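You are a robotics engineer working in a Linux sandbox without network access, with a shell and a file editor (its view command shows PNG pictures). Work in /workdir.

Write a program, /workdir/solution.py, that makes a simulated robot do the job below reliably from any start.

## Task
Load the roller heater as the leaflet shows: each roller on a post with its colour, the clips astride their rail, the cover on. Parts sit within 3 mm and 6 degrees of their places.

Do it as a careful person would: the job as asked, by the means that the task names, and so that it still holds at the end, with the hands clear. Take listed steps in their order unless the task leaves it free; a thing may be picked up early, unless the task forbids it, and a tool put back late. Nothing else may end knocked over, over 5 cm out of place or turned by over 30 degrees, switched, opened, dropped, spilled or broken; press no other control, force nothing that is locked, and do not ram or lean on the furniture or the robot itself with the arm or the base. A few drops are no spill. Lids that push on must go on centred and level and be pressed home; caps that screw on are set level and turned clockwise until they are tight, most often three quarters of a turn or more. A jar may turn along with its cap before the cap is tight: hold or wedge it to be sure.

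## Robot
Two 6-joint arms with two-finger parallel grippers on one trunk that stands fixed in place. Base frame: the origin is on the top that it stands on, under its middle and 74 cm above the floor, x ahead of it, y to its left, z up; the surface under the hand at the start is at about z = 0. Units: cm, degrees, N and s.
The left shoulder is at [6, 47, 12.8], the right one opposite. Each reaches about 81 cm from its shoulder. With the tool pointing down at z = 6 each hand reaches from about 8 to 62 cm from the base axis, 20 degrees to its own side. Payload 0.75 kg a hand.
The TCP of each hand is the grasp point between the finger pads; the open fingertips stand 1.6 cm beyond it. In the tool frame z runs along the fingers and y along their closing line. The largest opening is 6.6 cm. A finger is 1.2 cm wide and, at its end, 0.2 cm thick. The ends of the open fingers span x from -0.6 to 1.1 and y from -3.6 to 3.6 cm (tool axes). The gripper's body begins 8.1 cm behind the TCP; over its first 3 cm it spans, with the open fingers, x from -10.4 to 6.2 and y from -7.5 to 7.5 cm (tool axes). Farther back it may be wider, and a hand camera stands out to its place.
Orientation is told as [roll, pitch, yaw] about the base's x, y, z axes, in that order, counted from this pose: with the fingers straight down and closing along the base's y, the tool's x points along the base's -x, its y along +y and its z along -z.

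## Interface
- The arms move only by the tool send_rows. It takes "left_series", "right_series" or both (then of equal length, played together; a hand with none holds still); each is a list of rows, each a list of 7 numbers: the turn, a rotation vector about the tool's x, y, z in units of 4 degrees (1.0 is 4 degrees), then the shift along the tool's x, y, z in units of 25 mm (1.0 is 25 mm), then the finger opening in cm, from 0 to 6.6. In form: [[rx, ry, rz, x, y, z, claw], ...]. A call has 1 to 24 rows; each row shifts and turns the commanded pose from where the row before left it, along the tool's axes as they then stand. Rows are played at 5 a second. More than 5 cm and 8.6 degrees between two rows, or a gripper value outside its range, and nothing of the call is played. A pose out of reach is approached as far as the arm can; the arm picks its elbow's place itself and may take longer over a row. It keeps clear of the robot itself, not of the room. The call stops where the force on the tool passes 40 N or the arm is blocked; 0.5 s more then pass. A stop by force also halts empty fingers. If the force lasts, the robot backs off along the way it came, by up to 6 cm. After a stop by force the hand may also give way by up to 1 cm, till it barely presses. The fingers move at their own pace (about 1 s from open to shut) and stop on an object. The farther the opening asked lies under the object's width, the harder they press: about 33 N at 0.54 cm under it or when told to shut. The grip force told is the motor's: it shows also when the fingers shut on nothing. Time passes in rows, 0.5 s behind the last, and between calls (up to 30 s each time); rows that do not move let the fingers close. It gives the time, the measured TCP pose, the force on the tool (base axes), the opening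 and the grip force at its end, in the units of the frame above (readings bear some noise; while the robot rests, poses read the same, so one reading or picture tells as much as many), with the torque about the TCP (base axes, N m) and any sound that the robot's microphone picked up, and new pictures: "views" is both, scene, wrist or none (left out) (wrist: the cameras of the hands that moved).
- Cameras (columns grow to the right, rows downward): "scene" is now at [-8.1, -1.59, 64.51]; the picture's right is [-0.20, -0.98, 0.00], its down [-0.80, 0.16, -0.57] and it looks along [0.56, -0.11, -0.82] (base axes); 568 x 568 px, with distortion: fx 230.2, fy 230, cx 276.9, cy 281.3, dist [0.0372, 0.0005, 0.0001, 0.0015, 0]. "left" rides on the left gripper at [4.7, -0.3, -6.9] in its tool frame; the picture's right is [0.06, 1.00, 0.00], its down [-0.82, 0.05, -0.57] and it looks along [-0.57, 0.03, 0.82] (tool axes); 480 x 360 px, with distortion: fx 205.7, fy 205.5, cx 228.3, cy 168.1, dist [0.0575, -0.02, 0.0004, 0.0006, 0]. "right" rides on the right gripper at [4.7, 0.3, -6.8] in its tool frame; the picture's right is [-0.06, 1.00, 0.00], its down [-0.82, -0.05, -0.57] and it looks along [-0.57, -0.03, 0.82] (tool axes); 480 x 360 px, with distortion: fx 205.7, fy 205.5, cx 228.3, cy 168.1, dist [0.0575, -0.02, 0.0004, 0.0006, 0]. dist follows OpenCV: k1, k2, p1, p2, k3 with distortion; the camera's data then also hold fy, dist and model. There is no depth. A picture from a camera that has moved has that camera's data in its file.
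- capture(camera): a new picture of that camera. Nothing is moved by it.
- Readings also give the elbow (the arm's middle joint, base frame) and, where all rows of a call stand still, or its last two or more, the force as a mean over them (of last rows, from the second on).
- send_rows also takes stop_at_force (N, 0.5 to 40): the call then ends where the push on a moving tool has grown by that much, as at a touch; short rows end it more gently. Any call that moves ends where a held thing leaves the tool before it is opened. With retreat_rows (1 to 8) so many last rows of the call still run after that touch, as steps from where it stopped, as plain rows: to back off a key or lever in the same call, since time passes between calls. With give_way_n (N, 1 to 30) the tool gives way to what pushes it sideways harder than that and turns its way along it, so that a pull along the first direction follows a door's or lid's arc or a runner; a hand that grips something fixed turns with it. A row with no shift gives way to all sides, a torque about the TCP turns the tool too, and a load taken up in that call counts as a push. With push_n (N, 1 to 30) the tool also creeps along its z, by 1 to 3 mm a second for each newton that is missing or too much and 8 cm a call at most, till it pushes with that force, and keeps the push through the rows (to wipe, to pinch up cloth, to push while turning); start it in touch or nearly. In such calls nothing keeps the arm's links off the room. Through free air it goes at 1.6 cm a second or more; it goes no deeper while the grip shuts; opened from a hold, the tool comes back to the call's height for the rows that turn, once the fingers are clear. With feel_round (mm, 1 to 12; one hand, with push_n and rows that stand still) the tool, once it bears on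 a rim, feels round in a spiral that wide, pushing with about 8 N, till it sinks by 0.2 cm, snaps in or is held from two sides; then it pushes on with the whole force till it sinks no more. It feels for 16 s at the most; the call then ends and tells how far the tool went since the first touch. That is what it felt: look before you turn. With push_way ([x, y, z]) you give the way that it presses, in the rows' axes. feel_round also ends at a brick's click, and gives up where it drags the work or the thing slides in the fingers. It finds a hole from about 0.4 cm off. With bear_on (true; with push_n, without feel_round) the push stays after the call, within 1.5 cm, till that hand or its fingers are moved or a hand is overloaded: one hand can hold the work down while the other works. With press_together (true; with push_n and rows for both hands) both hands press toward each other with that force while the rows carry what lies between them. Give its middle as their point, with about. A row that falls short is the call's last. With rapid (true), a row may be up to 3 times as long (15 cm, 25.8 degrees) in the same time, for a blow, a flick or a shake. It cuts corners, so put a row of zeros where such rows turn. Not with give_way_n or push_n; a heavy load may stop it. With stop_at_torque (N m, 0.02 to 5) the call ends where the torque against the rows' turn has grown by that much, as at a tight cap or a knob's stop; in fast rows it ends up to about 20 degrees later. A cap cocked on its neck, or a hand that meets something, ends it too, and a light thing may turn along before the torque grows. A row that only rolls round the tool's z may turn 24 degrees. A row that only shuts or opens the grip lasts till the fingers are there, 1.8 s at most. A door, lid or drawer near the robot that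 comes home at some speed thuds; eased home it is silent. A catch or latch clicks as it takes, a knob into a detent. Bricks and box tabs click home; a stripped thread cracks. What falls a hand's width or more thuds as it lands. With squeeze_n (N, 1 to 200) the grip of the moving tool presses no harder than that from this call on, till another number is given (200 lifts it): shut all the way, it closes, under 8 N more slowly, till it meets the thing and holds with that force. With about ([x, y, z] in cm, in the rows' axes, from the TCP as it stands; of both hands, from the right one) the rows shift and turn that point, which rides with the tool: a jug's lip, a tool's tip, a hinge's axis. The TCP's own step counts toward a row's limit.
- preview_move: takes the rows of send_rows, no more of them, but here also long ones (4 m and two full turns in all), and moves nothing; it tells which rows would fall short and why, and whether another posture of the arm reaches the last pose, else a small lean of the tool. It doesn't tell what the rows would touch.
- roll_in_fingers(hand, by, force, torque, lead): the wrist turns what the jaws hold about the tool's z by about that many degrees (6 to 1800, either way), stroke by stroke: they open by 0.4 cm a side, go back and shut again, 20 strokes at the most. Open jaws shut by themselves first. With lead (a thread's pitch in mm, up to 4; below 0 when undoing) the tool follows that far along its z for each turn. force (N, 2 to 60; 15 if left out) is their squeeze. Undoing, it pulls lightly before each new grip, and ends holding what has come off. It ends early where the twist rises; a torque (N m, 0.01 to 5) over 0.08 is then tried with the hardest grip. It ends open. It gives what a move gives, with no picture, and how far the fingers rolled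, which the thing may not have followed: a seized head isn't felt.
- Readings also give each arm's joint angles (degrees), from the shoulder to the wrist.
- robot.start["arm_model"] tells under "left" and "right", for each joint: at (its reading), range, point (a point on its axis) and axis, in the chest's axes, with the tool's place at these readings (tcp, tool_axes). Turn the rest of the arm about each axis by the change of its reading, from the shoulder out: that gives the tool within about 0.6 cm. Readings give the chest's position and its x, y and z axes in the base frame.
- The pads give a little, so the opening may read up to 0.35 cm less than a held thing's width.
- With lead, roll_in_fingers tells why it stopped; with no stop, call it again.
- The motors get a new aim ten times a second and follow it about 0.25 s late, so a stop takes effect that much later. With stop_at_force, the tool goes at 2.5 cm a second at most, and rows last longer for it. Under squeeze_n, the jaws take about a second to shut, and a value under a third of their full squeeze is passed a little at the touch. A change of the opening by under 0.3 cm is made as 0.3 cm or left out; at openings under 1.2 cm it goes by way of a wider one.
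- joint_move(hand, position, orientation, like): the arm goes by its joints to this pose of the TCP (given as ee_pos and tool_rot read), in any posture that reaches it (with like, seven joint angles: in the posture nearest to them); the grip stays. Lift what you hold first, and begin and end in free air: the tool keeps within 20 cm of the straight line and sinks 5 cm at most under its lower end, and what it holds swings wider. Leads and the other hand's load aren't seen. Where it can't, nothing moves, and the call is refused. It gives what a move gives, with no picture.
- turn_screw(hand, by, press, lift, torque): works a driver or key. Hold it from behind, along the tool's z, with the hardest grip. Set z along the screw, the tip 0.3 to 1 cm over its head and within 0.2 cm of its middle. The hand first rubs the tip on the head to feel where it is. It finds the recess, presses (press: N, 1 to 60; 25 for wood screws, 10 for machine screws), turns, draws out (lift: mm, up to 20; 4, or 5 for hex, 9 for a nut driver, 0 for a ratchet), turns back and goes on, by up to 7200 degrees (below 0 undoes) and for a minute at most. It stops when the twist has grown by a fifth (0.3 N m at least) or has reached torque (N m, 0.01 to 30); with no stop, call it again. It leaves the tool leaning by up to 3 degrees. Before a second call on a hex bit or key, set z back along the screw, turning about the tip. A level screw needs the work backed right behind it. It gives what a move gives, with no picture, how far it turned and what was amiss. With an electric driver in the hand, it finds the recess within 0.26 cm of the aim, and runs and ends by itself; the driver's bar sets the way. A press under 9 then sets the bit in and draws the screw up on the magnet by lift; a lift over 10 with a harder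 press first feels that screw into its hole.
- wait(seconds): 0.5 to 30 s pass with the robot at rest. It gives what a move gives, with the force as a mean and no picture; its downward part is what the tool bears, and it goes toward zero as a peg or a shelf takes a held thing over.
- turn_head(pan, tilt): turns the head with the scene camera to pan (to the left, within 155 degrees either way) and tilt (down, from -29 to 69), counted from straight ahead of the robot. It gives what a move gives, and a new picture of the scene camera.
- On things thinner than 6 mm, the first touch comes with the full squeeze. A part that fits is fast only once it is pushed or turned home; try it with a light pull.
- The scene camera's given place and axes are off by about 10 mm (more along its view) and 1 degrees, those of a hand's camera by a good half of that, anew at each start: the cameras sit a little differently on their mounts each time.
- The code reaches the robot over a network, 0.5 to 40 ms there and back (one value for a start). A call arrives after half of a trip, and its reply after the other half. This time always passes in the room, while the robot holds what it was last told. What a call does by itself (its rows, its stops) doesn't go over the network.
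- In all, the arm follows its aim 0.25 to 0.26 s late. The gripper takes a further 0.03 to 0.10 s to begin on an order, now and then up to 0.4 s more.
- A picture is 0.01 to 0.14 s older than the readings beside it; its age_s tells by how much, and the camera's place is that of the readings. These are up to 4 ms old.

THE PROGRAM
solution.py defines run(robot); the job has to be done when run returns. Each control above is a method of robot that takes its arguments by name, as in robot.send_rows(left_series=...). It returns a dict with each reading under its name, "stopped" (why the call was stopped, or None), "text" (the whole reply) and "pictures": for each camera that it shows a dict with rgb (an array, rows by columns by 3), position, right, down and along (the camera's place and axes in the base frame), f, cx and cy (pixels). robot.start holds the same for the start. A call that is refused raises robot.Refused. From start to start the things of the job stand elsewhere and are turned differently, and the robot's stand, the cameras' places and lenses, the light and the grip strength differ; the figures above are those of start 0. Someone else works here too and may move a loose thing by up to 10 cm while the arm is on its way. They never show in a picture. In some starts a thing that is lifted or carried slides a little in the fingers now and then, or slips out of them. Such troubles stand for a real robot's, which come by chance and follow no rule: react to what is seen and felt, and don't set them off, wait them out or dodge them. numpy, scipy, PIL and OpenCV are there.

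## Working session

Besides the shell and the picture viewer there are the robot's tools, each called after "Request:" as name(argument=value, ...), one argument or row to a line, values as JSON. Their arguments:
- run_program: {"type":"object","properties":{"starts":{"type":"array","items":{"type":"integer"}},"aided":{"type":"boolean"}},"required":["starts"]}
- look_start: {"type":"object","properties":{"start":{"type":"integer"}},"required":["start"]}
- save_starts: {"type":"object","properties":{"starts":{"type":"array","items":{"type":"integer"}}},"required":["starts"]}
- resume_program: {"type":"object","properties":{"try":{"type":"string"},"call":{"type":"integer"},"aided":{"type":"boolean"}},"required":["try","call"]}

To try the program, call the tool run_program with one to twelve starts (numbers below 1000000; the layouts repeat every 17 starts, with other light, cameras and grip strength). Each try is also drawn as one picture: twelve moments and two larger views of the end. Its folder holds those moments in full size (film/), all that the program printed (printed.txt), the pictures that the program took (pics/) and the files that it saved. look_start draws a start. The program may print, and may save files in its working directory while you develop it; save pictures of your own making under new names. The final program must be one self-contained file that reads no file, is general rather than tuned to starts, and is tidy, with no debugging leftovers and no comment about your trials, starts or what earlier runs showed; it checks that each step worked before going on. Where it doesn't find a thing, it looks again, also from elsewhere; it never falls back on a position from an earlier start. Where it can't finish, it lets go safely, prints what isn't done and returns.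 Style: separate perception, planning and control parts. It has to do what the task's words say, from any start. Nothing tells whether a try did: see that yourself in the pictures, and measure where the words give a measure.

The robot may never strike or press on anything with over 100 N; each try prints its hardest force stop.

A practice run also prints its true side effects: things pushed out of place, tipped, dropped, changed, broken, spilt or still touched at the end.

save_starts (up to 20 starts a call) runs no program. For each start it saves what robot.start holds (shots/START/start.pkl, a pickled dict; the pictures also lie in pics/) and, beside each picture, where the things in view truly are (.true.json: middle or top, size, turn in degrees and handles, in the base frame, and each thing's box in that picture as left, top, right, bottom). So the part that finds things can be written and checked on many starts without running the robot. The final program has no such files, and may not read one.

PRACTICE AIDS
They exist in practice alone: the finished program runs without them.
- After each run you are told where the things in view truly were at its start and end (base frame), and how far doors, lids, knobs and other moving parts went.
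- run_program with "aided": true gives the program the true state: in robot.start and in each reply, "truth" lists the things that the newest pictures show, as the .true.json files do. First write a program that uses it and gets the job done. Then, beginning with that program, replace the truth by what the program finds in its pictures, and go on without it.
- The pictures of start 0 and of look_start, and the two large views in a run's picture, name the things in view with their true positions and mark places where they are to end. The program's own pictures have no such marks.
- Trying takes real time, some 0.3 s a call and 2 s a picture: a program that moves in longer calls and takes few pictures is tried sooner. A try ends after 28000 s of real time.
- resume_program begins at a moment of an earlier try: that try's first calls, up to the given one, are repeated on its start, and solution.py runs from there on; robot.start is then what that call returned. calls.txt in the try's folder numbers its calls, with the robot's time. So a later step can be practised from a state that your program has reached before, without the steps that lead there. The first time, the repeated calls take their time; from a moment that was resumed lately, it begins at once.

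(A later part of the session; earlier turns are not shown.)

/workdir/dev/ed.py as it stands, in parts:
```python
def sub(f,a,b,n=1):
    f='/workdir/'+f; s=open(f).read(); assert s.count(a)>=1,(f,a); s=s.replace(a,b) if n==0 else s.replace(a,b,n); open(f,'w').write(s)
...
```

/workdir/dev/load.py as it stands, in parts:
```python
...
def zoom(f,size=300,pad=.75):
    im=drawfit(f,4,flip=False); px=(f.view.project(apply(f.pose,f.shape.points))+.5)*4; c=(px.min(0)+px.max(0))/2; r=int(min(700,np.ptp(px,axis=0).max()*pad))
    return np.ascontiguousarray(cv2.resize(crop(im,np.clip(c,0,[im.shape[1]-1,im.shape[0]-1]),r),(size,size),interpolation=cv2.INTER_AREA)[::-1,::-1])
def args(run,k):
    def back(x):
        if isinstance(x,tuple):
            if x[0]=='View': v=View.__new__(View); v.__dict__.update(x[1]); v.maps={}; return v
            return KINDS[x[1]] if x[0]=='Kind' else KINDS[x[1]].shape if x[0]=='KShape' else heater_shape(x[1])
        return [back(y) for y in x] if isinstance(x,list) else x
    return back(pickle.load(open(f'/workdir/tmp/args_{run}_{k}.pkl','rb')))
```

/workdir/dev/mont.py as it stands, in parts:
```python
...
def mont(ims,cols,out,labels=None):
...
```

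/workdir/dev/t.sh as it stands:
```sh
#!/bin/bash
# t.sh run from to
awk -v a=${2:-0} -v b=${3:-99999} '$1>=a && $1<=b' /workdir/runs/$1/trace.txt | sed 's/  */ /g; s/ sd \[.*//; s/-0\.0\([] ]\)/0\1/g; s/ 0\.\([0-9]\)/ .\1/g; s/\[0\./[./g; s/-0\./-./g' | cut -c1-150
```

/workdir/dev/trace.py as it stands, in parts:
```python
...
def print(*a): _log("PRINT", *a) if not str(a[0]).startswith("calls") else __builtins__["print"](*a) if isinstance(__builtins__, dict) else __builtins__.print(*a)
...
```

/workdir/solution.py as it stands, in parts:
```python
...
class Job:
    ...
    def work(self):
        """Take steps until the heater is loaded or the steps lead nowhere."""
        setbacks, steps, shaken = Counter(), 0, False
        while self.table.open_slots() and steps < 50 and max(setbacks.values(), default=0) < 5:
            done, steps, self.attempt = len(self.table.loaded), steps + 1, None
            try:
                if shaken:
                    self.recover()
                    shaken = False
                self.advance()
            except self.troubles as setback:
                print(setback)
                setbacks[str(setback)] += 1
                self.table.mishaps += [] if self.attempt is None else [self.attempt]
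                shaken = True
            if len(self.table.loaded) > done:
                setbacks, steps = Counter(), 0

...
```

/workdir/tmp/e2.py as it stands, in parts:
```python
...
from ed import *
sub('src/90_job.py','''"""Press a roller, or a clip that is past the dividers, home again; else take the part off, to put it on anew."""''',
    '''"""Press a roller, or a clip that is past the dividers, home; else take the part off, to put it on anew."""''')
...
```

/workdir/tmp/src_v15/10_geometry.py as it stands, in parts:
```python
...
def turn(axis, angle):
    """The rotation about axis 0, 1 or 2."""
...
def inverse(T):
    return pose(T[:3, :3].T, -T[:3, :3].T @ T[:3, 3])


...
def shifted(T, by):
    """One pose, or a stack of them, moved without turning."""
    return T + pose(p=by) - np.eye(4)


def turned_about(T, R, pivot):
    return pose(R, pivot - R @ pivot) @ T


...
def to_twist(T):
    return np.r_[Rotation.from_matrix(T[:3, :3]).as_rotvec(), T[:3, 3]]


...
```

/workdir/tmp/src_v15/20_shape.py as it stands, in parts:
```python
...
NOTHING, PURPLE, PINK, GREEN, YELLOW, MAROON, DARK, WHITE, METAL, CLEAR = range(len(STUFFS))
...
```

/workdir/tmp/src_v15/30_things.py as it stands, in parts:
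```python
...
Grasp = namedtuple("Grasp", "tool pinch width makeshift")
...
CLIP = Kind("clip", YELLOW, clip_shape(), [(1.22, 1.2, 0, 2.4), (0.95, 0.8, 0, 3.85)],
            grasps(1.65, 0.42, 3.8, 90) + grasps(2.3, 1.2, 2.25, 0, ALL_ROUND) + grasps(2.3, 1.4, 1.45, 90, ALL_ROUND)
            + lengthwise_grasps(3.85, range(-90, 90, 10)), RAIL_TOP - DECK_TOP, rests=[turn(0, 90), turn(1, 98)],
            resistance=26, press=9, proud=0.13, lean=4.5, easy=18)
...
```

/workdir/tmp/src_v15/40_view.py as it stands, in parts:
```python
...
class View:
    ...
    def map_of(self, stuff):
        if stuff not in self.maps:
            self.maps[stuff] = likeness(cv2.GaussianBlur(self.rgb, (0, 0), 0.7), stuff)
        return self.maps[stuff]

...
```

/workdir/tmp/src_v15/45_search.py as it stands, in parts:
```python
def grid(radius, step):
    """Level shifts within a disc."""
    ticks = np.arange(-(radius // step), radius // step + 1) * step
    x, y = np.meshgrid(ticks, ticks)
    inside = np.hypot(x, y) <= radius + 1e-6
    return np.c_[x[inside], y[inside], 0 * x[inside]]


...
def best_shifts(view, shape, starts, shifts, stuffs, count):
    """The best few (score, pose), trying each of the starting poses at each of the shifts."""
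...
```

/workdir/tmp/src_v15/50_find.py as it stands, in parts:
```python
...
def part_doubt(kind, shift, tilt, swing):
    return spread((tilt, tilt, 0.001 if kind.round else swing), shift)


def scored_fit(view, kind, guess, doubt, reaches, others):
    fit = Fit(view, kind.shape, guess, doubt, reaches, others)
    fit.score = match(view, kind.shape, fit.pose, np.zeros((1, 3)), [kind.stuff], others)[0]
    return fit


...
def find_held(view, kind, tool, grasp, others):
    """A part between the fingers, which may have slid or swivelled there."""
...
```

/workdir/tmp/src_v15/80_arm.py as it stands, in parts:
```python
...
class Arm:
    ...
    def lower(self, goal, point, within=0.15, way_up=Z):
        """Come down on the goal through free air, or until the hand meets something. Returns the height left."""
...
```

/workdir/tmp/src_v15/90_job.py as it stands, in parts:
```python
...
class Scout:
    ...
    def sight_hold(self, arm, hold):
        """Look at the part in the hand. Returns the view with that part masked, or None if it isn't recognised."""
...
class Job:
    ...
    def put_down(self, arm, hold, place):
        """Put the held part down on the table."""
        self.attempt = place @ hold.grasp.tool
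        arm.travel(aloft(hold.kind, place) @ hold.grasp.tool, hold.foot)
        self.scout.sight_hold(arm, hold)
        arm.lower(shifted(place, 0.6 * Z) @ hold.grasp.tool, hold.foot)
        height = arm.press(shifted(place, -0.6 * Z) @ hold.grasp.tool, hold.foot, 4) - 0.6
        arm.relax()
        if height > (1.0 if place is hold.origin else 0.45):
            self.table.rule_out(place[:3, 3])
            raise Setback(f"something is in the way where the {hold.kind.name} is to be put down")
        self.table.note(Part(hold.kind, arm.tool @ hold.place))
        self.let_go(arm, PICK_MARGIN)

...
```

```bash
cd /workdir && dev/t.sh 053_start149 0 140 | grep -E 'PLAN|SETBACK|SITS|FORCED|ROCKED|pressed|held' | cut -c1-150;  dev/t.sh 053_start149 141 196
```

```text
 0 PLAN ('right', 'clip', 'held', 'grasp', 0, 'pitch 16', 'slot', 11, '[10.4 -1.5 5.0]', 'tilt 0', 'cost 2.2')
 2 held clip 62/77 s0.85 at [25.39 7.74 14.01] yaw -32.9 tilt .2 d [-.7 -.2 .2][.01 .01 .08]
 7 held clip 70/82 s0.89 at [25.54 7.72 8.79] yaw -33.9 tilt 2.8 d [.8 -.3 -.6][.01 -.03 .07]
 33 pressed to 26 N, left -.05 miss [.04 .07] push 15 max 15
 43 pressed to 26 N, left .39 miss [.02 -.01] push 27 max 27
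 43 pressed to 26 N, left 1.31 miss [.02 -.01] push 27 max 27
 49 SITS 11 [-5.1 .3 .6][.00 -.13 .53] n 2 felt .5
 49 FORCED (5, 8, 3)
 67 ROCKED 9 left -.39
 68 PLAN ('right', 'clip', 'held', 'grasp', 0, 'pitch 16', 'slot', None, '[16.0 -10.0 .0]', 'tilt 0', 'cost 8.6')
 70 held clip 83/97 s0.92 at [15.76 -9.37 13.90] yaw 1.3 tilt 7.1 d [5.2 4.6 1.1][-.31 .45 -.03]
 78 pressed to 4 N, left .54 miss [-.03 -.37] push 9 max 9
 81 PLAN ('right', 'clip', '[16.0 -9.6 1.9]', 'grasp', 2, 'pitch 16', 'slot', 11, '[10.4 -1.5 5.0]', 'tilt 0', 'cost 2.4')
 95 PLAN ('right', 'clip', 'held', 'grasp', 0, 'pitch 16', 'slot', 11, '[10.4 -1.5 5.0]', 'tilt 0', 'cost 2.2')
 97 held clip 62/78 s0.81 at [25.52 7.84 14.24] yaw -33.2 tilt .7 d [.0 -.5 -.4][.02 .06 .14]
 102 held clip 67/73 s0.90 at [25.63 8.44 8.75] yaw -33.4 tilt 3.2 d [1.1 .4 .4][-.01 .01 .01]
 123 pressed to 26 N, left -.05 miss [.08 .07] push 13 max 13
 127 pressed to 26 N, left .08 miss [.05 .06] push 13 max 14
 133 pressed to 23 N, left .67 miss [.06 .01] push 20 max 20
 139 SITS 11 [-1.0 .1 -.3][.00 .11 -.06] n 2 felt -.14
 139 FORCED (3.5, 4, 6)
 141 fit heater 90/92 s0.00 at [33.27 1.05 .06] yaw 145.6 tilt .1 d [-.1 .0 -.1][-.04 .01 .06]
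 142 go r [25.54 8.32 12.29] miss [-.2 .2 .4] [.08 -.04 -.14] b0.1 F [7 24 4] w 2.39
 143 go r [25.42 8.32 10.78] miss [-.3 0 .2] [.20 -.05 .15] b0.0 F [1 8 4] w 2.39
 144 go r [25.49 8.28 10.23] miss [-.4 .1 -.2] [.12 -.01 -.15] b0.2 F [1 6 5] w 2.39
 145 go r [25.63 8.18 9.17] miss [.7 -.2 -.1] [-.02 .09 .36] b0.7 F [-6 -20 -4] w 2.39
 146 fingers .0 -> 1.77
 147 go r [25.71 7.96 5.44] miss [.5 -.1 -.2] [-.10 .18 .79] b0.2 F [-7 -25 -10] w 1.74
 148 go r [25.85 8.04 5.80] miss [.4 .1 -.3] [-.25 .10 .64] b0.2 P0.0 F [-6 -24 -11] w 1.71
 149 go r [25.84 8.23 5.90] miss [.1 -.1 -.1] [-.23 -.10 .74] b0.2 P0.0 F [-7 -26 -11] w 1.74
 150 go r [25.70 8.20 6.00] miss [.2 -.1 .3] [-.09 -.06 .84] b0.2 P0.0 F [-6 -26 -12] w 1.71
 151 go r [25.34 7.91 6.35] miss [-.2 .0 .0] [.26 .23 .69] b0.2 P0.0 F [-6 -23 -12] w 1.74
 152 go r [25.45 8.25 6.50] miss [-.2 -.2 0] [.16 -.11 .74] b0.2 P0.0 F [-8 -26 -10] w 1.74
 153 go r [25.40 8.17 6.63] miss [.0 -.2 -.2] [.21 -.04 .81] b0.2 P0.0 F [-8 -24 -10] w 1.74
 154 go r [25.58 8.30 7.21] miss [-.3 .2 .2] [.03 -.16 .43] b0.2 P0.0 F [-7 -24 -9] w 1.71
 155 go r [25.49 8.17 7.21] miss [.1 -.1 -.2] [.12 -.03 .63] b0.2 P0.0 F [-9 -25 -12] w 1.71
 156 go r [25.62 8.37 7.24] miss [.2 -.1 -.1] [-.01 -.23 .80] b0.2 P0.0 F [-9 -25 -12] w 1.71
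 157 go r [25.66 8.11 7.89] miss [-.2 .1 0] [-.05 .02 .35] b0.2 P0.0 F [-9 -25 -13] w 1.71
 158 go r [25.82 8.30 8.93] miss [-1.2 .6 .3] [-.21 -.17 -.48] b0.2 P0.0 F [-6 -22 -6] w 1.71
 159 go r [25.98 8.63 13.88] miss [-.3 .1 -.2] [-.11 -.24 -.67] b0.2 F [-5 -14 -2] w 1.71
 159 ROCKED 12 left -1.60
 160 go r [25.89 8.60 13.72] miss [-.3 .0 -.6] [-.07 -.30 -.20] b0.2 F [-7 -26 -8] w 1.71
 160 PLAN ('right', 'clip', 'held', 'grasp', 0, 'pitch 16', 'slot', None, '[16.0 -10.0 .0]', 'tilt 0', 'cost 8.7')
 160 PUT_DOWN
 161 go r [16.13 -9.57 13.92] miss [-.6 .3 -.2] [-.13 -.43 -.42] b0.0 F [2 13 4] w 1.71
 162 held clip NONE
 163 go r [16.10 -9.66 7.28] miss [-.3 .1 -.2] [-.10 -.34 -.46] b0.0 F [1 2 6] w 1.71
 164 go r [15.89 -9.94 4.09] miss [.1 -.2 -.3] [.11 -.06 -.20] b-.1 F [0 2 5] w 1.71
 165 go r [15.99 -10.10 2.37] miss [.1 -.2 -.2] [.01 .10 .08] b0 F [1 2 6] w 1.71
 166 go r [16.13 -10.13 1.60] miss [0 .4 .0] [-.13 .13 .07] b0 F [1 2 6] w 1.71
 167 go r [15.98 -10.01 .82] miss [.2 0 -.1] [.02 .01 .07] b0.1 F [-0 1 6] w 1.71
 168 go r [15.98 -9.98 .53] miss [0 0 .3] [.02 -.02 .07] b0 F [-0 0 12] w 1.71
 169 go r [16.04 -9.79 .52] miss [-.7 .2 .5] [-.04 -.21 -.69] b0 F [-1 -2 26] w 1.71
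 169 pressed to 4 N, left 1.12 miss [-.04 -.21] push 9 max 9
 170 go r [16.05 -9.66 4.81] miss [-.1 .0 .0] [-.02 -.03 -.00] b0 F [-2 -6 0] w 1.71
 170 SETBACK something is in the way where the clip is to be put down
 170 PRINT something is in the way where the clip is to be put down
 170 RECOVER
 171 fingers .0 -> 1.71
 172 go r [16.00 -9.50 14.08] miss [-.5 .0 -.5] [.04 -.28 -.56] b-.1 F [0 0 -8] w 1.71
 173 PLAN ('right', 'clip', 'held', 'grasp', 0, 'pitch 16', 'slot', None, '[26.0 -14.0 .0]', 'tilt 0', 'cost 8.7')
 173 PUT_DOWN
 174 go r [25.74 -13.89 13.69] miss [-.1 0 -.1] [.26 -.11 -.19] b0.0 F [0 -1 5] w 1.71
 175 held clip NONE
 176 go r [25.96 -13.75 7.01] miss [-.3 .1 .2] [.04 -.25 -.27] b0.1 F [0 2 5] w 1.71
 177 go r [26.25 -14.11 3.81] miss [-.2 .2 .1] [-.25 .11 -.05] b0.1 F [0 1 5] w 1.71
 178 go r [26.05 -14.08 2.26] miss [.1 .2 -.1] [-.05 .08 .06] b0.3 F [2 2 6] w 1.71
 179 go r [26.13 -13.92 1.50] miss [.1 .2 -.1] [-.13 -.08 .06] b0.3 F [1 3 5] w 1.71
 180 go r [25.88 -13.96 .84] miss [-.2 -.2 .1] [.12 -.04 -.04] b0 F [-0 1 6] w 1.71
 181 go r [25.80 -14.00 .58] miss [-.2 -.3 .0] [.20 .00 .02] b0.1 F [1 3 6] w 1.71
 182 go r [25.94 -13.81 .49] miss [-.6 -.1 0] [.06 -.19 -.61] b0.2 F [-5 -3 17] w 1.71
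 182 pressed to 4 N, left 1.09 miss [.06 -.19] push 8 max 8
 183 go r [26.09 -13.73 4.76] miss [-.1 .2 .0] [-.04 -.02 .00] b0.2 F [-2 -2 4] w 1.71
 183 SETBACK something is in the way where the clip is to be put down
 183 PRINT something is in the way where the clip is to be put down
 183 RECOVER
 184 fingers .0 -> 1.71
 185 go r [26.15 -13.77 13.64] miss [-.6 .2 .2] [-.21 -.04 -.12] b0.0 F [1 0 -7] w 1.71
 186 PLAN ('right', 'clip', 'held', 'grasp', 0, 'pitch 16', 'slot', None, '[16.0 -16.0 .0]', 'tilt 0', 'cost 8.7')
 186 PUT_DOWN
 187 go r [16.21 -15.89 13.63] miss [-.4 .2 .1] [-.21 -.11 -.13] b0.0 F [4 11 1] w 1.71
 188 held clip NONE
 189 go r [16.11 -15.82 7.08] miss [-.3 .2 -.2] [-.11 -.18 -.32] b0.0 F [1 0 4] w 1.71
 190 go r [15.73 -15.92 3.82] miss [-.1 .2 .2] [.27 -.08 -.03] b0.1 F [0 2 6] w 1.71
 191 go r [15.79 -15.94 2.27] miss [.1 .1 0] [.21 -.06 .05] b0.3 F [-0 2 6] w 1.71
 192 go r [15.89 -15.93 1.40] miss [-.2 -.2 -.3] [.11 -.07 .17] b0.2 F [0 1 6] w 1.71
 193 go r [16.03 -15.97 .75] miss [.0 -.2 .0] [-.03 -.03 -.04] b0.0 F [0 2 6] w 1.71
 194 go r [16.08 -15.93 .52] miss [-.1 .2 .3] [-.08 -.07 -.47] b0 F [1 -3 26] w 1.71
 194 pressed to 4 N, left 1.12 miss [-.08 -.07] push 7 max 7
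 195 go r [16.15 -15.81 4.79] miss [0 .0 .1] [-.09 .02 .01] b0 F [-1 -3 9] w 1.71
 195 SETBACK something is in the way where the clip is to be put down
 195 PRINT something is in the way where the clip is to be put down
 195 RECOVER
 196 fingers .0 -> 1.71
```

```bash
cd /workdir && CROP=120,90,380,330 python3 dev/raw.py 053_start149 1.8 70 97 162 175; sed -n 1,237p src/50_find.py | grep -n "def " ; sed -n '/^def find_held/,/^def /p' src/50_find.py; sed -n '/^def fit_part/,/^def /p' src/50_find.py
```

```text
4:def spots(view, stuff, height, radius, ring=None, length=0.0, least=0.3, count=12):
28:def fit_heater(view, loaded, guess, doubt=spread((0.05, 0.05, 0.3), (0.1, 0.1, 0.03)), reaches=(8, 5, 4, 3)):
33:def find_heater(view, loaded, near=None, radius=32.0, swing=180):
46:def find_heater_askew(view, loaded, near):
57:def part_doubt(kind, shift, tilt, swing):
61:def scored_fit(view, kind, guess, doubt, reaches, others):
67:def fit_part(view, kind, guess, shift=0.3, tilt=0.3, swing=3.0, reaches=(6, 4, 3, 2.5), others=()):
73:def merit(fit):
77:def best_of(fits):
81:def find_near(view, kind, guess, radius, swing, others):
90:def find_part(view, kind, guess, radius, swing=0, others=()):
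97:def find_seated(view, kind, seat, others):
104:def merged(kind, sightings, felt):
121:def find_held(view, kind, tool, grasp, others):
123:    def fit_at(T):
135:def handle_spots(view, foot):
139:def find_standing(view, kind):
158:def find_stains(view, kind, floor):
165:def top_evidence(view, kind, place):
178:def right_way_up(views, kind, place, needed):
185:def triangulate(views, stuff, near):
195:def attitudes(kind):
203:def fit_jointly(views, kind, guess, others):
216:def find_fallen(views, kind, near, others):
231:def wood_votes(view, points):
def find_held(view, kind, tool, grasp, others):
    """A part between the fingers, which may have slid or swivelled there."""
    def fit_at(T):
        return fit_part(view, kind, T, 0.25, 2.5, 2.5, (8, 6, 4, 3, 2.5), others)

    fit = fit_at(tool @ inverse(grasp.tool))
    if fit and fit.score > 0.55 and fit.share > 0.6 and not (kind.round and grasp.makeshift):
        return fit
    slides = grid(1.5, 0.25)[:, :2] @ tool[:3, [0, 2]].T
    angles = [0] if kind.round and is_lengthwise(grasp) else range(-48, 49, 6)
    swivelled = [tool @ turned_about(inverse(grasp.tool), turn(1, angle), grasp.pinch) for angle in angles]
    return best_of([fit, *(fit_at(T) for _, T in best_shifts(view, kind.shape, swivelled, slides, [kind.stuff], 6))])


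def handle_spots(view, foot):
def fit_part(view, kind, guess, shift=0.3, tilt=0.3, swing=3.0, reaches=(6, 4, 3, 2.5), others=()):
    """Fit a part that should be within about that shift, tilt and turn of the guess."""
    fit = scored_fit(view, kind, guess, part_doubt(kind, shift, tilt, swing), reaches, others)
    return fit if fit.good(25, 0.4) and fit.score > 0.4 else None


def merit(fit):
```

View /workdir/tmp/a.png

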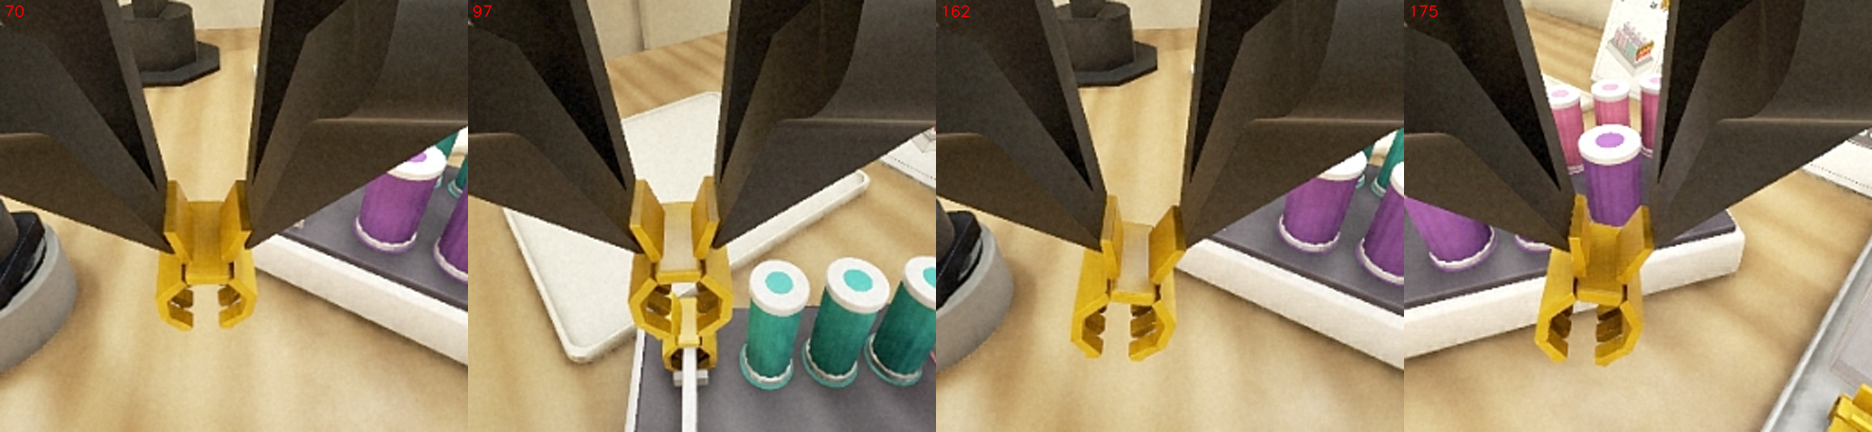

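```bash
cd /workdir && cat dev/grab.py dev/replay.py dev/load.py | cut -c1-200; sed -n 55,135p src/50_find.py; cat src/45_search.py
```

```text
"""grab.py run upto name: pickle the arguments of every call of a finder up to that call"""
import sys,pickle; sys.path.insert(0,'/workdir/dev')
import replay
run,upto,name=sys.argv[1],int(sys.argv[2]),sys.argv[3]
def patch(G):
    shapes={}
    hs=G['heater_shape']
    def hs2(loaded=frozenset()):
        s=hs(loaded); shapes[id(s)]=(s,loaded); return s
    G['heater_shape']=hs2
    def conv(x):
        if isinstance(x,G['View']): return ('View',{k:v for k,v in vars(x).items() if k!='maps'})
        if isinstance(x,G['Kind']): return ('Kind',G['KINDS'].index(x))
        if isinstance(x,G['Shape']):
            for i,k in enumerate(G['KINDS']):
                if k.shape is x: return ('KShape',i)
            return ('Heater',shapes[id(x)][1])
        return [conv(y) for y in x] if isinstance(x,(list,tuple)) else x
    def before(*a):
        k=len(G['_CALLS']); pickle.dump(conv(a),open(f'/workdir/tmp/args_{run}_{k}.pkl','wb')); print('saved',k,flush=True)
    G['_wrap'](G,name,before=before)
replay.replay(run,upto,patch)
"""replay a run offline: R=Replay(run); R.go() runs the current sources against the logged replies"""
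import pickle,glob,numpy as np,cv2,os
class End(BaseException): pass
def calls(run):
    start,C=pickle.load(open(f'/workdir/runs/{run}/calls.pkl','rb')); return start,C
import functools
@functools.lru_cache(None)
def numbers(run):
    have=sorted({int(os.path.basename(f).split('_')[0]) for f in glob.glob(f'/workdir/runs/{run}/pics/*.png')})
    ks=[k+1 for k,(n,kw,r) in enumerate(calls(run)[1]) if not isinstance(r,str) and r['pictures']]
    return dict(zip(ks[::-1],have[::-1]))
def withpics(run,k,rep):
    k=numbers(run).get(k,0)
    if not k and not glob.glob(f'/workdir/runs/{run}/pics/000_*.png'): return rep
    rep=dict(rep); rep['pictures']={c:{**p,'rgb':np.ascontiguousarray(cv2.imread(f'/workdir/runs/{run}/pics/{k:03d}_{c}.png')[...,::-1])} for c,p in rep['pictures'].items()}; return rep
class Fake:
    class Refused(Exception): pass
    def __init__(s,run,upto=None):
        s.run=run; st,s.C=calls(run); s.start=withpics(run,0,st); s.k=0; s.upto=upto or len(s.C)
    def __getattr__(s,name):
        def call(**kw):
            if s.k>=s.upto: raise End
            n,k,rep=s.C[s.k]; s.k+=1
            if n!=name: print('diverged at',s.k); raise End
            if isinstance(rep,str): raise s.Refused(rep)
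            return withpics(s.run,s.k,rep)
        return call
def replay(run,upto=None,patch=None):
    """runs the run's own solution.py; returns its globals (with _FITS and JOB)"""
    G={'_KEEP':True}; exec(compile(open(f'/workdir/runs/{run}/solution.py').read(),'sol','exec'),G)
    G['_wrap'](G['Job'],'__init__',lambda o,s,*a: G.__setitem__('JOB',s))
    G['_VIEWS']={}
    G['_wrap'](G['Arm'],'look',lambda o,s: G['_VIEWS'].__setitem__(len(G['_CALLS']),(o,s.tool,s.width,s.hand)))
    if patch: patch(G)
    try: G['run'](Fake(run,upto))
    except End: pass
    return G
"""exec all source parts into one namespace"""
import glob, pickle, json, time, sys, numpy as np
for _f in sorted(glob.glob('/workdir/src/*.py')): exec(compile(open(_f).read(),_f,'exec'),globals())
from mont import *
np.set_printoptions(precision=3,suppress=True,linewidth=200)
def log(run): return pickle.load(open(f'/workdir/runs/{run}/log.pkl','rb'))
def shot(s): return pickle.load(open(f'/workdir/shots/{s}/start.pkl','rb'))
def truth(s): return json.load(open(f'/workdir/shots/{s}/pics/000_scene.true.json'))['things']
def drawfit(fits,s=2,flip=True,gamma=.75,blind=True):
    fits=fits if isinstance(fits,(list,tuple)) else [fits]
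    v=fits[0].view if isinstance(fits[0],Fit) else fits[0]; im=255*(v.rgb/255)**gamma
    if blind: im=im*(1-.3*v.blind[...,None])+.3*v.blind[...,None]*np.array([0,0,255])
    im=cv2.resize(im.astype(np.uint8),None,fx=s,fy=s,interpolation=cv2.INTER_CUBIC)
    for f in fits:
        if not isinstance(f,Fit): continue
        i,px,o=f.visible_edges(); m=dict(zip(f.index,f.misses()[0]))
        for k,p in zip(i,px):
            c=(255,255,0) if k not in m else (0,255,0) if abs(m[k])<1 else (255,0,0)
            cv2.circle(im,tuple((((p+.5)*s-.5)*16).astype(int)),18,c,-1,cv2.LINE_AA,4)
    return np.ascontiguousarray(im[::-1,::-1]) if flip else im
def crop(im,c,r):
    c=np.array(c).astype(int); return cv2.copyMakeBorder(im,r,r,r,r,0)[max(c[1],0):max(c[1],0)+2*r,max(c[0],0):max(c[0],0)+2*r]
def bundle(build,G,obs,fixed=(),reaches=(6,5,4,3,3,2.5,2.5,2.5),damp=30.):
    """obs: list of [view,pose,doubt,extra]; build(G,extra)->shape"""
    names=[k for k in G if k not in fixed]; T0=[o[1] for o in obs]; G0=dict(G)
    for R in reaches:
        A=np.eye(len(names))*damp;b=damp*np.array([G[k]-G0[k] for k in names]); keep=[];rs=[]; cache={}
        for o,t0 in zip(obs,T0):
            v,T,D,ex=o
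            if ex not in cache: cache[ex]=[build(G,ex)]+[build({**G,k:G[k]+1e-5},ex) for k in names]
            f=Fit.__new__(Fit); f.view=v; f.shape=cache[ex][0]; f.pose=T; f.others=(); f.find_edges(R); r,J=f.misses(); Jg=[]
            for s in cache[ex][1:]: f.shape=s; Jg.append((f.misses()[0]-r)/1e-5)
            Jg=np.array(Jg).T; W=1/(1+(r/(R/4))**2)/.5**2; P=np.linalg.inv(D)
            Hi=np.linalg.inv(J.T@(J*W[:,None])+P); gp=J.T@(W*r)+P@to_twist(inverse(t0)@T); Xm=J.T@(Jg*W[:,None])
            A+=Jg.T@(Jg*W[:,None])-Xm.T@Hi@Xm; b+=Jg.T@(W*r)-Xm.T@Hi@gp; keep.append((Hi,Xm,gp)); rs.append(np.median(np.abs(r)))
        d=-np.linalg.solve(A,b)
        for k,e in zip(names,d): G[k]+=e
        for o,(Hi,Xm,gp) in zip(obs,keep): o[1]=o[1]@from_twist(-Hi@(gp+Xm@d))
    print('res',np.array(rs).round(2)); print({k:round(float(x),3) for k,x in G.items()}); print('sd',dict(zip(names,np.sqrt(np.diag(np.linalg.inv(A))).round(3).tolist())))
    return G
def darkblind(v,thr=60):
    m=(cv2.GaussianBlur(v.rgb.max(2),(0,0),1)<thr).astype(np.uint8); m=cv2.morphologyEx(m,cv2.MORPH_OPEN,np.ones((7,7)))
    n,l,st,_=cv2.connectedComponentsWithStats(m); m=np.isin(l,[k for k in range(1,n) if st[k,4]>6000])
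    v.blind[cv2.dilate(m.astype(np.uint8),np.ones((7,7)))>0]=1; return v
def rawview(r,h,d=(3,.8)): p=r['pictures'][h]; return View(p,read_camera_pose(p),spread(*d))
def zoom(f,size=300,pad=.75):
    im=drawfit(f,4,flip=False); px=(f.view.project(apply(f.pose,f.shape.points))+.5)*4; c=(px.min(0)+px.max(0))/2; r=int(min(700,np.ptp(px,axis=0).max()*pad))
    return np.ascontiguousarray(cv2.resize(crop(im,np.clip(c,0,[im.shape[1]-1,im.shape[0]-1]),r),(size,size),interpolation=cv2.INTER_AREA)[::-1,::-1])
def args(run,k):
    def back(x):
        if isinstance(x,tuple):
            if x[0]=='View': v=View.__new__(View); v.__dict__.update(x[1]); v.maps={}; return v
            return KINDS[x[1]] if x[0]=='Kind' else KINDS[x[1]].shape if x[0]=='KShape' else heater_shape(x[1])
        return [back(y) for y in x] if isinstance(x,list) else x
    return back(pickle.load(open(f'/workdir/tmp/args_{run}_{k}.pkl','rb')))


def part_doubt(kind, shift, tilt, swing):
    return spread((tilt, tilt, 0.001 if kind.round else swing), shift)


def scored_fit(view, kind, guess, doubt, reaches, others):
    fit = Fit(view, kind.shape, guess, doubt, reaches, others)
    fit.score = match(view, kind.shape, fit.pose, np.zeros((1, 3)), [kind.stuff], others)[0]
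    return fit


def fit_part(view, kind, guess, shift=0.3, tilt=0.3, swing=3.0, reaches=(6, 4, 3, 2.5), others=()):
    """Fit a part that should be within about that shift, tilt and turn of the guess."""
    fit = scored_fit(view, kind, guess, part_doubt(kind, shift, tilt, swing), reaches, others)
    return fit if fit.good(25, 0.4) and fit.score > 0.4 else None


def merit(fit):
    return fit.score + fit.share if fit else 0.0


def best_of(fits):
    return max(filter(None, fits), key=merit, default=None)


def find_near(view, kind, guess, radius, swing, others):
    step = 4 if kind is COVER else 12
    starts = [guess] if kind.round else turned(guess, np.arange(-(swing // step), swing // step + 1) * step)
    apart_from_others = view.without(kind.stuff, others)
    rough = search(apart_from_others, kind.shape, starts, radius, max(0.15, radius / 12), [kind.stuff], 3)
    tilt = 0.3 if tilt_of(guess) < 1 else 3
    return best_of(fit_part(view, kind, T, tilt=tilt, swing=6, others=others) for score, T in rough if score > 0.35)


def find_part(view, kind, guess, radius, swing=0, others=()):
    """Search for a part within a radius and a turn of the guess. A clip is tried crosswise too: it looks much alike."""
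    fit = find_near(view, kind, guess, radius, swing, others)
    crosswise = kind is CLIP and find_near(view, kind, guess @ upright(0, 0, 0, 90), radius, max(swing, 24), others)
    return crosswise if merit(crosswise) > merit(fit) + 0.1 else fit


def find_seated(view, kind, seat, others):
    """A part on its seat, or some way up its post or rail."""
    play = 0.25 if kind is COVER else 0.1
    return best_of(fit_part(view, kind, shifted(seat, rise * Z), (play, play, 0.3), 0.6 * kind.lean, 2, others=others)
                   for rise in np.arange(0, kind.entry + 0.3, 0.5))


def merged(kind, sightings, felt):
    """How a part sits on its seat, from sightings (pose, eye) and from the height at which it was felt to stop.

    A sighting tells little of how far off the part is, since blur changes its size.
    """
    middles = np.array([apply(T, kind.shape.middle) for T, _ in sightings])
    rays = unit(middles - [eye for _, eye in sightings])
    along = rays[:, :, None] * rays[:, None]
    across, about = np.eye(3) - 0.99 * along, along + 0.15 * np.eye(3)
    if felt is not None:
        across, middles = np.r_[across, [np.diag(0.02 * Z)]], np.r_[middles, [kind.shape.middle + felt * Z]]
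    middle, spin = (np.linalg.solve(weights.sum(0), np.einsum("kij,kj->i", weights, values))
                    for weights, values in ((across, middles), (about, [to_twist(T)[:3] for T, _ in sightings])))
    R = Rotation.from_rotvec(spin).as_matrix()
    return pose(R, middle - R @ kind.shape.middle)


def find_held(view, kind, tool, grasp, others):
    """A part between the fingers, which may have slid or swivelled there."""
    def fit_at(T):
        return fit_part(view, kind, T, 0.25, 2.5, 2.5, (8, 6, 4, 3, 2.5), others)

    fit = fit_at(tool @ inverse(grasp.tool))
    if fit and fit.score > 0.55 and fit.share > 0.6 and not (kind.round and grasp.makeshift):
        return fit
    slides = grid(1.5, 0.25)[:, :2] @ tool[:3, [0, 2]].T
    angles = [0] if kind.round and is_lengthwise(grasp) else range(-48, 49, 6)
    swivelled = [tool @ turned_about(inverse(grasp.tool), turn(1, angle), grasp.pinch) for angle in angles]
    return best_of([fit, *(fit_at(T) for _, T in best_shifts(view, kind.shape, swivelled, slides, [kind.stuff], 6))])


def handle_spots(view, foot):
def grid(radius, step):
    """Level shifts within a disc."""
    ticks = np.arange(-(radius // step), radius // step + 1) * step
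    x, y = np.meshgrid(ticks, ticks)
    inside = np.hypot(x, y) <= radius + 1e-6
    return np.c_[x[inside], y[inside], 0 * x[inside]]


def match(view, shape, T, shifts, stuffs, others=()):
    """How well the shape's patches of these stuffs agree with the view, at each shift from T.

    Where one of the other things shows the same stuff, the view tells nothing.
    """
    eye = apply(inverse(T), view.eye)
    toward = unit(shape.middle - eye)
    across = unit(np.cross(toward, [0.6, 0.8, 0.01]))
    ticks = np.linspace(-shape.radius, shape.radius, 25)
    through = shape.middle + np.stack(np.meshgrid(ticks, ticks), -1).reshape(-1, 2) @ [across, np.cross(toward, across)]
    depth, seen = shape.cast(eye, through)
    points = np.where((seen != NOTHING)[:, None], eye + unit(through - eye) * depth[:, None], through)
    solid = ((seen != NOTHING) & (seen != CLEAR)).reshape(25, 25).astype(np.uint8)
    near = cv2.dilate(solid, np.ones((5, 5))).ravel() > 0
    for other, place in others:
        near &= ~np.isin(other.cast(apply(inverse(place), view.eye), apply(inverse(place) @ T, through))[1], stuffs)
    if not near.any():
        return np.zeros(len(shifts))
    points, seen = points[near], seen[near]
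    pixels = view.project(apply(T, points) + shifts[:, None])
    open_to_view = ~view.hidden(pixels)
    weight = open_to_view / np.maximum(open_to_view.sum(1, keepdims=True), 1)
    score = 0
    for stuff in stuffs:
        value, wanted = view.sample(view.map_of(stuff), pixels), (seen == stuff).astype(float)
        mean, share = (weight * value).sum(1), weight @ wanted
        variances = ((weight * value ** 2).sum(1) - mean ** 2 + 0.005) * (share - share ** 2 + 0.002)
        score = score + ((weight * value) @ wanted - mean * share) / np.sqrt(variances)
    return score / len(stuffs) * np.sqrt(ramp(open_to_view.mean(1), 0.0, 0.6))


def best_shifts(view, shape, starts, shifts, stuffs, count):
    """The best few (score, pose), trying each of the starting poses at each of the shifts."""
    best = []
    for T in starts:
        score = match(view, shape, T, shifts, stuffs)
        best.append((score.max(), shifted(T, shifts[score.argmax()])))
    return sorted(best, key=lambda entry: -entry[0])[:count]


def search(view, shape, starts, radius, step, stuffs, count=1):
    return best_shifts(view, shape, starts, grid(radius, step), stuffs, count)


def turned(T, angles):
    """The pose turned about the vertical through its origin, by each of the angles."""
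    return [pose(turn(2, angle) @ T[:3, :3], T[:3, 3]) for angle in angles]
```

```bash
cd /workdir && python3 dev/grab.py 053_start149 190 find_held 2>&1 | tail -8 | cut -c1-200; cat > tmp/h1.py <<'E'
import sys; sys.path.insert(0,'/workdir/dev')
from load import *
ims=[]
for k in (70,162,175,188):
    view,kind,tool,grasp,others=args('053_start149',k); grasp=Grasp(*grasp)
    slides = grid(1.5, 0.25)[:, :2] @ tool[:3, [0, 2]].T
    sw = [tool @ turned_about(inverse(grasp.tool), turn(1, a), grasp.pinch) for a in range(-48,49,6)]
    B=best_shifts(view, kind.shape, sw, slides, [kind.stuff], 6)
    for s,T in B:
        f=scored_fit(view,kind,T,part_doubt(kind,.25,2.5,2.5),(8,6,4,3,2.5),others)
        print(k,'%.2f -> %.2f share %.2f n %d'%(s,f.score,f.share,len(f.index)),np.degrees(to_twist(grasp.tool@inverse(tool)@f.pose)[:3]).round(),(grasp.tool@inverse(tool)@f.pose)[:3,3])
    ims.append(zoom(scored_fit(view,kind,B[0][1],part_doubt(kind,.25,2.5,2.5),(8,6,4,3,2.5),others),400))
    ims.append(cv2.cvtColor((255*view.map_of(YELLOW)[::-1,::-1][:,40:440]).astype(np.uint8),cv2.COLOR_GRAY2RGB)); ims[-1]=cv2.resize(ims[-1],(400,400))
mont(ims,4,'tmp/a.png')
E
python3 tmp/h1.py; sed -n 1,90p src/40_view.py
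```

```text
saved 2
saved 7
saved 70
saved 97
saved 102
saved 162
saved 175
saved 188
70 0.75 -> 0.92 share 0.85 n 95 [6. 5. 1.] [-0.309  0.452 -0.005]
70 0.75 -> 0.88 share 0.67 n 83 [13.  4.  1.] [-0.3    0.507  0.116]
70 0.75 -> 0.91 share 0.83 n 89 [9. 4. 1.] [-0.3    0.46   0.053]
70 0.74 -> 0.92 share 0.84 n 96 [6. 5. 1.] [-0.309  0.441 -0.008]
70 0.73 -> 0.92 share 0.87 n 95 [5. 5. 1.] [-0.31   0.44  -0.021]
70 0.73 -> 0.93 share 0.87 n 95 [5. 5. 1.] [-0.31   0.439 -0.033]
162 0.31 -> 0.56 share 0.26 n 31 [ 1.  4. -0.] [-0.341 -1.499  0.939]
162 0.30 -> 0.55 share 0.22 n 35 [-8. -0.  2.] [-0.343 -1.334  0.581]
162 0.30 -> 0.57 share 0.23 n 26 [14.  1. -0.] [-0.277 -0.55   0.398]
162 0.30 -> 0.38 share 0.09 n 19 [ 6. -4.  1.] [ 0.133 -1.068  0.651]
162 0.30 -> 0.50 share 0.26 n 35 [-13.   2.   3.] [-0.307 -1.755  0.943]
162 0.29 -> 0.48 share 0.25 n 37 [-16.   5.   3.] [-0.322 -2.007  1.138]
175 0.40 -> 0.45 share 0.27 n 54 [34.  1. -3.] [-0.055  2.354 -1.296]
175 0.39 -> 0.45 share 0.25 n 35 [35.  1. -3.] [-0.008  2.265 -1.137]
175 0.38 -> 0.61 share 0.22 n 28 [11.  2. -1.] [-0.316 -0.753  0.472]
175 0.38 -> 0.48 share 0.30 n 56 [46.  0. -1.] [-0.057  2.616 -0.954]
175 0.38 -> 0.54 share 0.23 n 32 [-11.  -1.   2.] [-0.279 -1.67   0.914]
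175 0.37 -> 0.47 share 0.31 n 45 [47.  1. -1.] [-0.035  2.553 -0.815]
188 0.24 -> 0.28 share 0.06 n 15 [-12.   0.   1.] [-0.046 -1.83   0.949]
188 0.23 -> 0.40 share 0.13 n 19 [ 6.  1. -2.] [-0.198 -0.856  0.421]
188 0.23 -> 0.63 share 0.27 n 39 [ 7.  6. -2.] [-0.581 -0.814  0.367]
188 0.23 -> 0.52 share 0.26 n 33 [-7.  4.  1.] [-0.427 -1.576  0.788]
188 0.22 -> 0.50 share 0.19 n 25 [14.  2.  0.] [-0.323 -0.662  0.446]
188 0.21 -> 0.42 share 0.23 n 31 [-18.   4.   3.] [-0.303 -2.215  1.3  ]
# =============================================================================
# Perception
# =============================================================================

# Hue range and the saturation over which a colour fades in.
HUES = {PURPLE: (258, 314, 0.15, 0.4), PINK: (318, 368, 0.1, 0.3), GREEN: (135, 205, 0.15, 0.4),
        YELLOW: (28, 64, 0.42, 0.9), MAROON: (294, 366, 0.12, 0.35)}
TINTS = {PURPLE: (0.25, -0.8, 0.55), PINK: (0.65, -0.75, 0.1), GREEN: (-0.8, 0.45, 0.35)}  # away from grey


def ramp(value, low, high):
    return np.clip((value - low) / (high - low), 0, 1)


def likeness(rgb, stuff):
    """How much each pixel of a two-dimensional array looks like that stuff."""
    if stuff == CLEAR:
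        return (rgb[..., 2] - rgb[..., 1]) / 25
    if stuff not in HUES:
        return np.log(rgb.mean(-1) + 10) * (-2 if stuff == DARK else 2)
    hue, saturation, value = np.moveaxis(cv2.cvtColor(rgb, cv2.COLOR_RGB2HSV), -1, 0)
    first, last, pale, full = HUES[stuff]
    inside = (last - first) / 2 - np.abs(wrap(hue - (first + last) / 2))
    colourful = ramp(saturation * value, 4, 12) * ramp(saturation, 0.08, 0.2)
    if stuff == YELLOW:  # wood is as yellow only where it is paler
        saturation = saturation + 0.016 * (hue - 32)
    like = ramp(inside, -3, 5) * ramp(saturation, pale, full) * colourful
    return like - np.log(rgb[..., 1] / 150 + 0.1) if stuff == MAROON else like


class View:
    """An undistorted picture, the camera's pose, and how far that pose may be off."""

    def __init__(self, picture, camera, doubt):
        height, width = picture["rgb"].shape[:2]
        self.focal = np.array([picture["f"], picture.get("fy", picture["f"])], float)
        self.centre = np.array([picture["cx"], picture["cy"]], float)
        K = np.array([[self.focal[0], 0, self.centre[0]], [0, self.focal[1], self.centre[1]], [0, 0, 1]])
        u, v = cv2.initUndistortRectifyMap(K, np.array(picture.get("dist", [0.0] * 5), float), None, K,
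                                           (width, height), cv2.CV_32FC1)
        self.rgb = cv2.remap(picture["rgb"].astype(np.float32), u, v, cv2.INTER_CUBIC,
                             borderMode=cv2.BORDER_REPLICATE).clip(0, 255)
        self.blind = ((u < 1) | (v < 1) | (u > width - 2) | (v > height - 2)).astype(np.float32)
        self.camera, self.doubt, self.maps = camera, doubt, {}

    @property
    def eye(self):
        return self.camera[:3, 3]

    def project(self, points):
        seen = apply(inverse(self.camera), points)
        return seen[..., :2] / np.maximum(seen[..., 2:], 0.05) * self.focal + self.centre

    def unproject(self, pixels, height):
        """Where the rays through these pixels meet a level plane."""
        flat = (np.asarray(pixels, float) - self.centre) / self.focal
        rays = np.concatenate([flat, np.ones_like(flat[..., :1])], -1) @ self.camera[:3, :3].T
        return self.eye + rays * (height - self.eye[2]) / np.minimum(rays[..., 2:], -1e-3)

    def sample(self, image, pixels, outside=0.0):
        pixels = np.clip(pixels, -1e4, 1e4).astype(np.float32)
        return cv2.remap(image, pixels[..., 0], pixels[..., 1], cv2.INTER_LINEAR,
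                         borderMode=cv2.BORDER_CONSTANT, borderValue=outside)

    def hidden(self, pixels):
        return self.sample(self.blind, pixels, outside=1.0) > 0.01

    def map_of(self, stuff):
        if stuff not in self.maps:
            self.maps[stuff] = likeness(cv2.GaussianBlur(self.rgb, (0, 0), 0.7), stuff)
        return self.maps[stuff]

    def mask(self, outline, margin=3, convex=False):
        """Leave out what lies within this outline of points, or within their hull."""
        pixels = np.clip(self.project(outline), -3000, 3000).round().astype(np.int32)
        pixels = cv2.convexHull(pixels) if convex else pixels
        cv2.fillPoly(self.blind, [pixels], 1.0)
        cv2.polylines(self.blind, [pixels], True, 1.0, 2 * margin)

    def without(self, stuff, things):
        """A copy that leaves out where these things, given as (shape, pose), look like that stuff."""
        alike = [other for other in HUES if HUES[other][0] < HUES[stuff][1] and HUES[stuff][0] < HUES[other][1]]
        height, width = self.blind.shape
        through = self.unproject(np.stack(np.meshgrid(np.arange(1, width, 3), np.arange(1, height, 3)), -1), 0.0)
        shows = np.zeros(through.shape[:2], np.float32)
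        for shape, place in things:
            seen = shape.cast(apply(inverse(place), self.eye), apply(inverse(place), through.reshape(-1, 3)))[1]
            shows[np.isin(seen, alike).reshape(shows.shape)] = 1
        view = copy.copy(self)
        view.blind = np.maximum(self.blind, cv2.resize(cv2.dilate(shows, np.ones((3, 3))), (width, height)))
```

View /workdir/tmp/a.png

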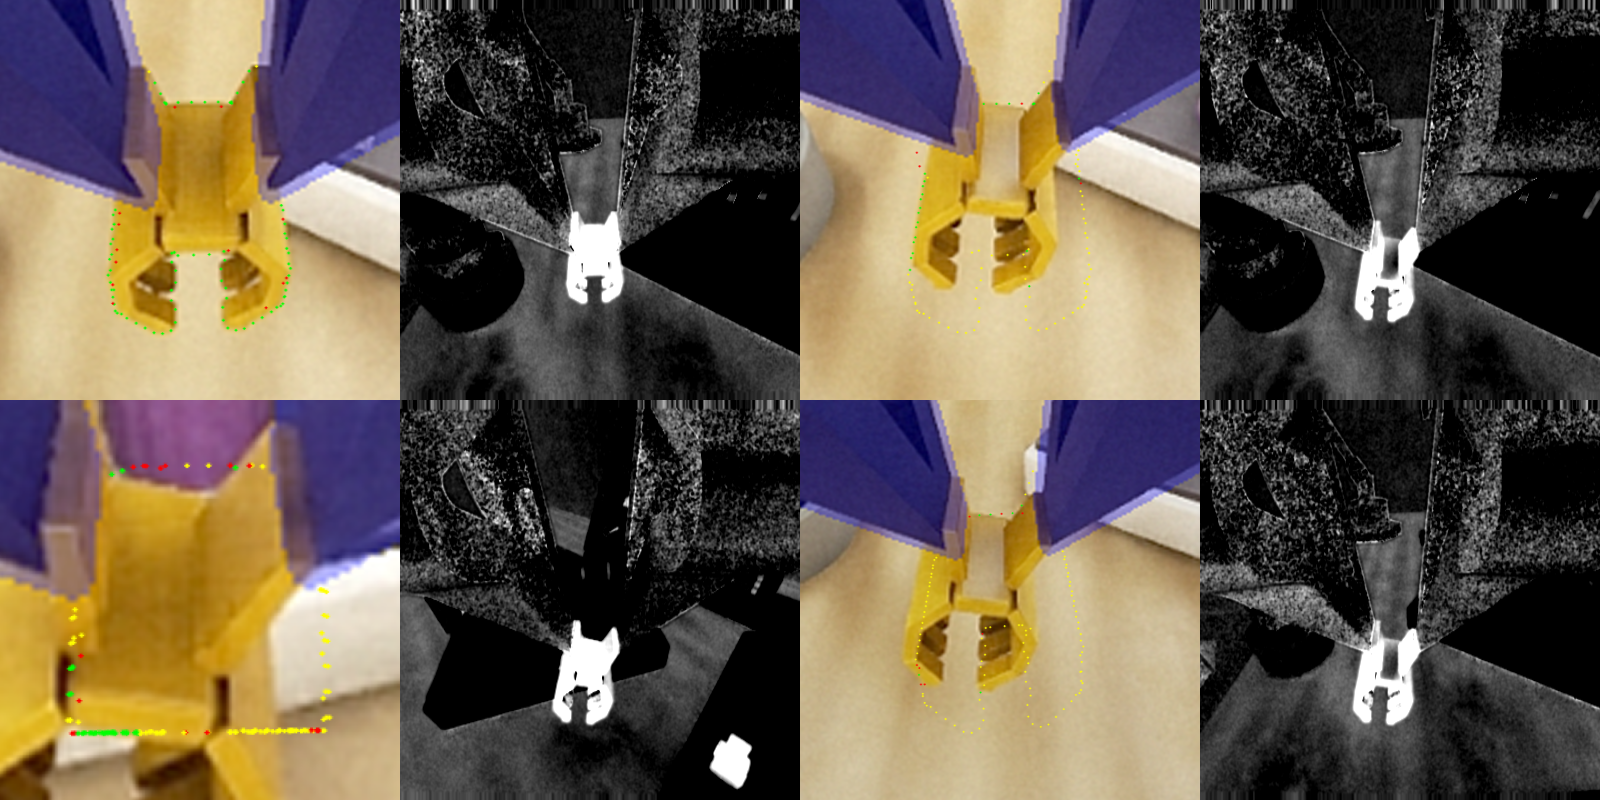

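```bash
cd /workdir && python3 - <<'E'
import sys; sys.path.insert(0,'dev')
from ed import *
sub('src/50_find.py','''    """A part between the fingers, which may have slid or swivelled there."""''','''    """A part between the fingers, which may have slid or swivelled there. A clip can also cant on its flared wings."""''')
sub('src/50_find.py','''    swivelled = [tool @ turned_about(inverse(grasp.tool), turn(1, angle), grasp.pinch) for angle in angles]
''','''    swivelled = [tool @ turned_about(inverse(grasp.tool), turn(1, angle) @ turn(0, cant), grasp.pinch)
                 for angle, cant in itertools.product(angles, (-10, 0, 10) if kind is CLIP else [0])]
''')
sub('src/90_job.py','''        self.scout.sight_hold(arm, hold)
        arm.lower(shifted(place, 0.6 * Z)''','''        recognised = self.scout.sight_hold(arm, hold) is not None
        arm.lower(shifted(place, 0.6 * Z)''')
sub('src/90_job.py','''        if height > (1.0 if place is hold.origin else 0.45):''','''        if height > (0.45 if recognised and place is not hold.origin else 1.0):''')
E
cat > tmp/h2.py <<'E'
import sys; sys.path.insert(0,'/workdir/dev')
from load import *
for k in (70,162,175,188):
    view,kind,tool,grasp,others=args('053_start149',k); grasp=Grasp(*grasp)
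    t=time.time(); f=find_held(view,kind,tool,grasp,others)
    print(k,f and ('%.2f share %.2f n %d'%(f.score,f.share,len(f.index)),np.degrees(to_twist(grasp.tool@inverse(tool)@f.pose)[:3]).round(),(grasp.tool@inverse(tool)@f.pose)[:3,3]),time.time()-t)
E
python3 tmp/h2.py; awk 'length>120{print FILENAME": "FNR}' src/*.py
```

```text
70 ('0.92 share 0.86 n 95', array([5., 5., 1.]), array([-0.311,  0.448, -0.034])) 0.033944129943847656
162 ('0.83 share 0.87 n 118', array([-2., 16., -0.]), array([-1.028, -0.269, -0.275])) 0.3473820686340332
175 ('0.90 share 0.85 n 126', array([-6., 16., -1.]), array([-1.076, -0.466, -0.196])) 0.344510555267334
188 ('0.79 share 0.86 n 109', array([-4., 15., -1.]), array([-1.059, -0.403, -0.262])) 0.3392026424407959
```

```bash
cd /workdir && sed -i 's/(-10, 0, 10) if kind is CLIP/(-12, 0, 12) if kind is CLIP/' src/50_find.py && python3 dev/mkresume.py 052_start149 600 && cat dev/rockx.py >> solution.py && echo '_VARS=[(5,8,3),(5,6,4),(6.5,8,3),(5,8,3),(5,6,4),(6.5,8,3),(5,4,5),(5,12,2)]' >> solution.py && sed -i 's/steps < 50 and/steps < 500 and/' solution.py
```

```text
2369 solution.py
resume at call 559 loaded [0, 1, 2, 3, 4, 5, 6, 7, 8, 9, 10]
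```

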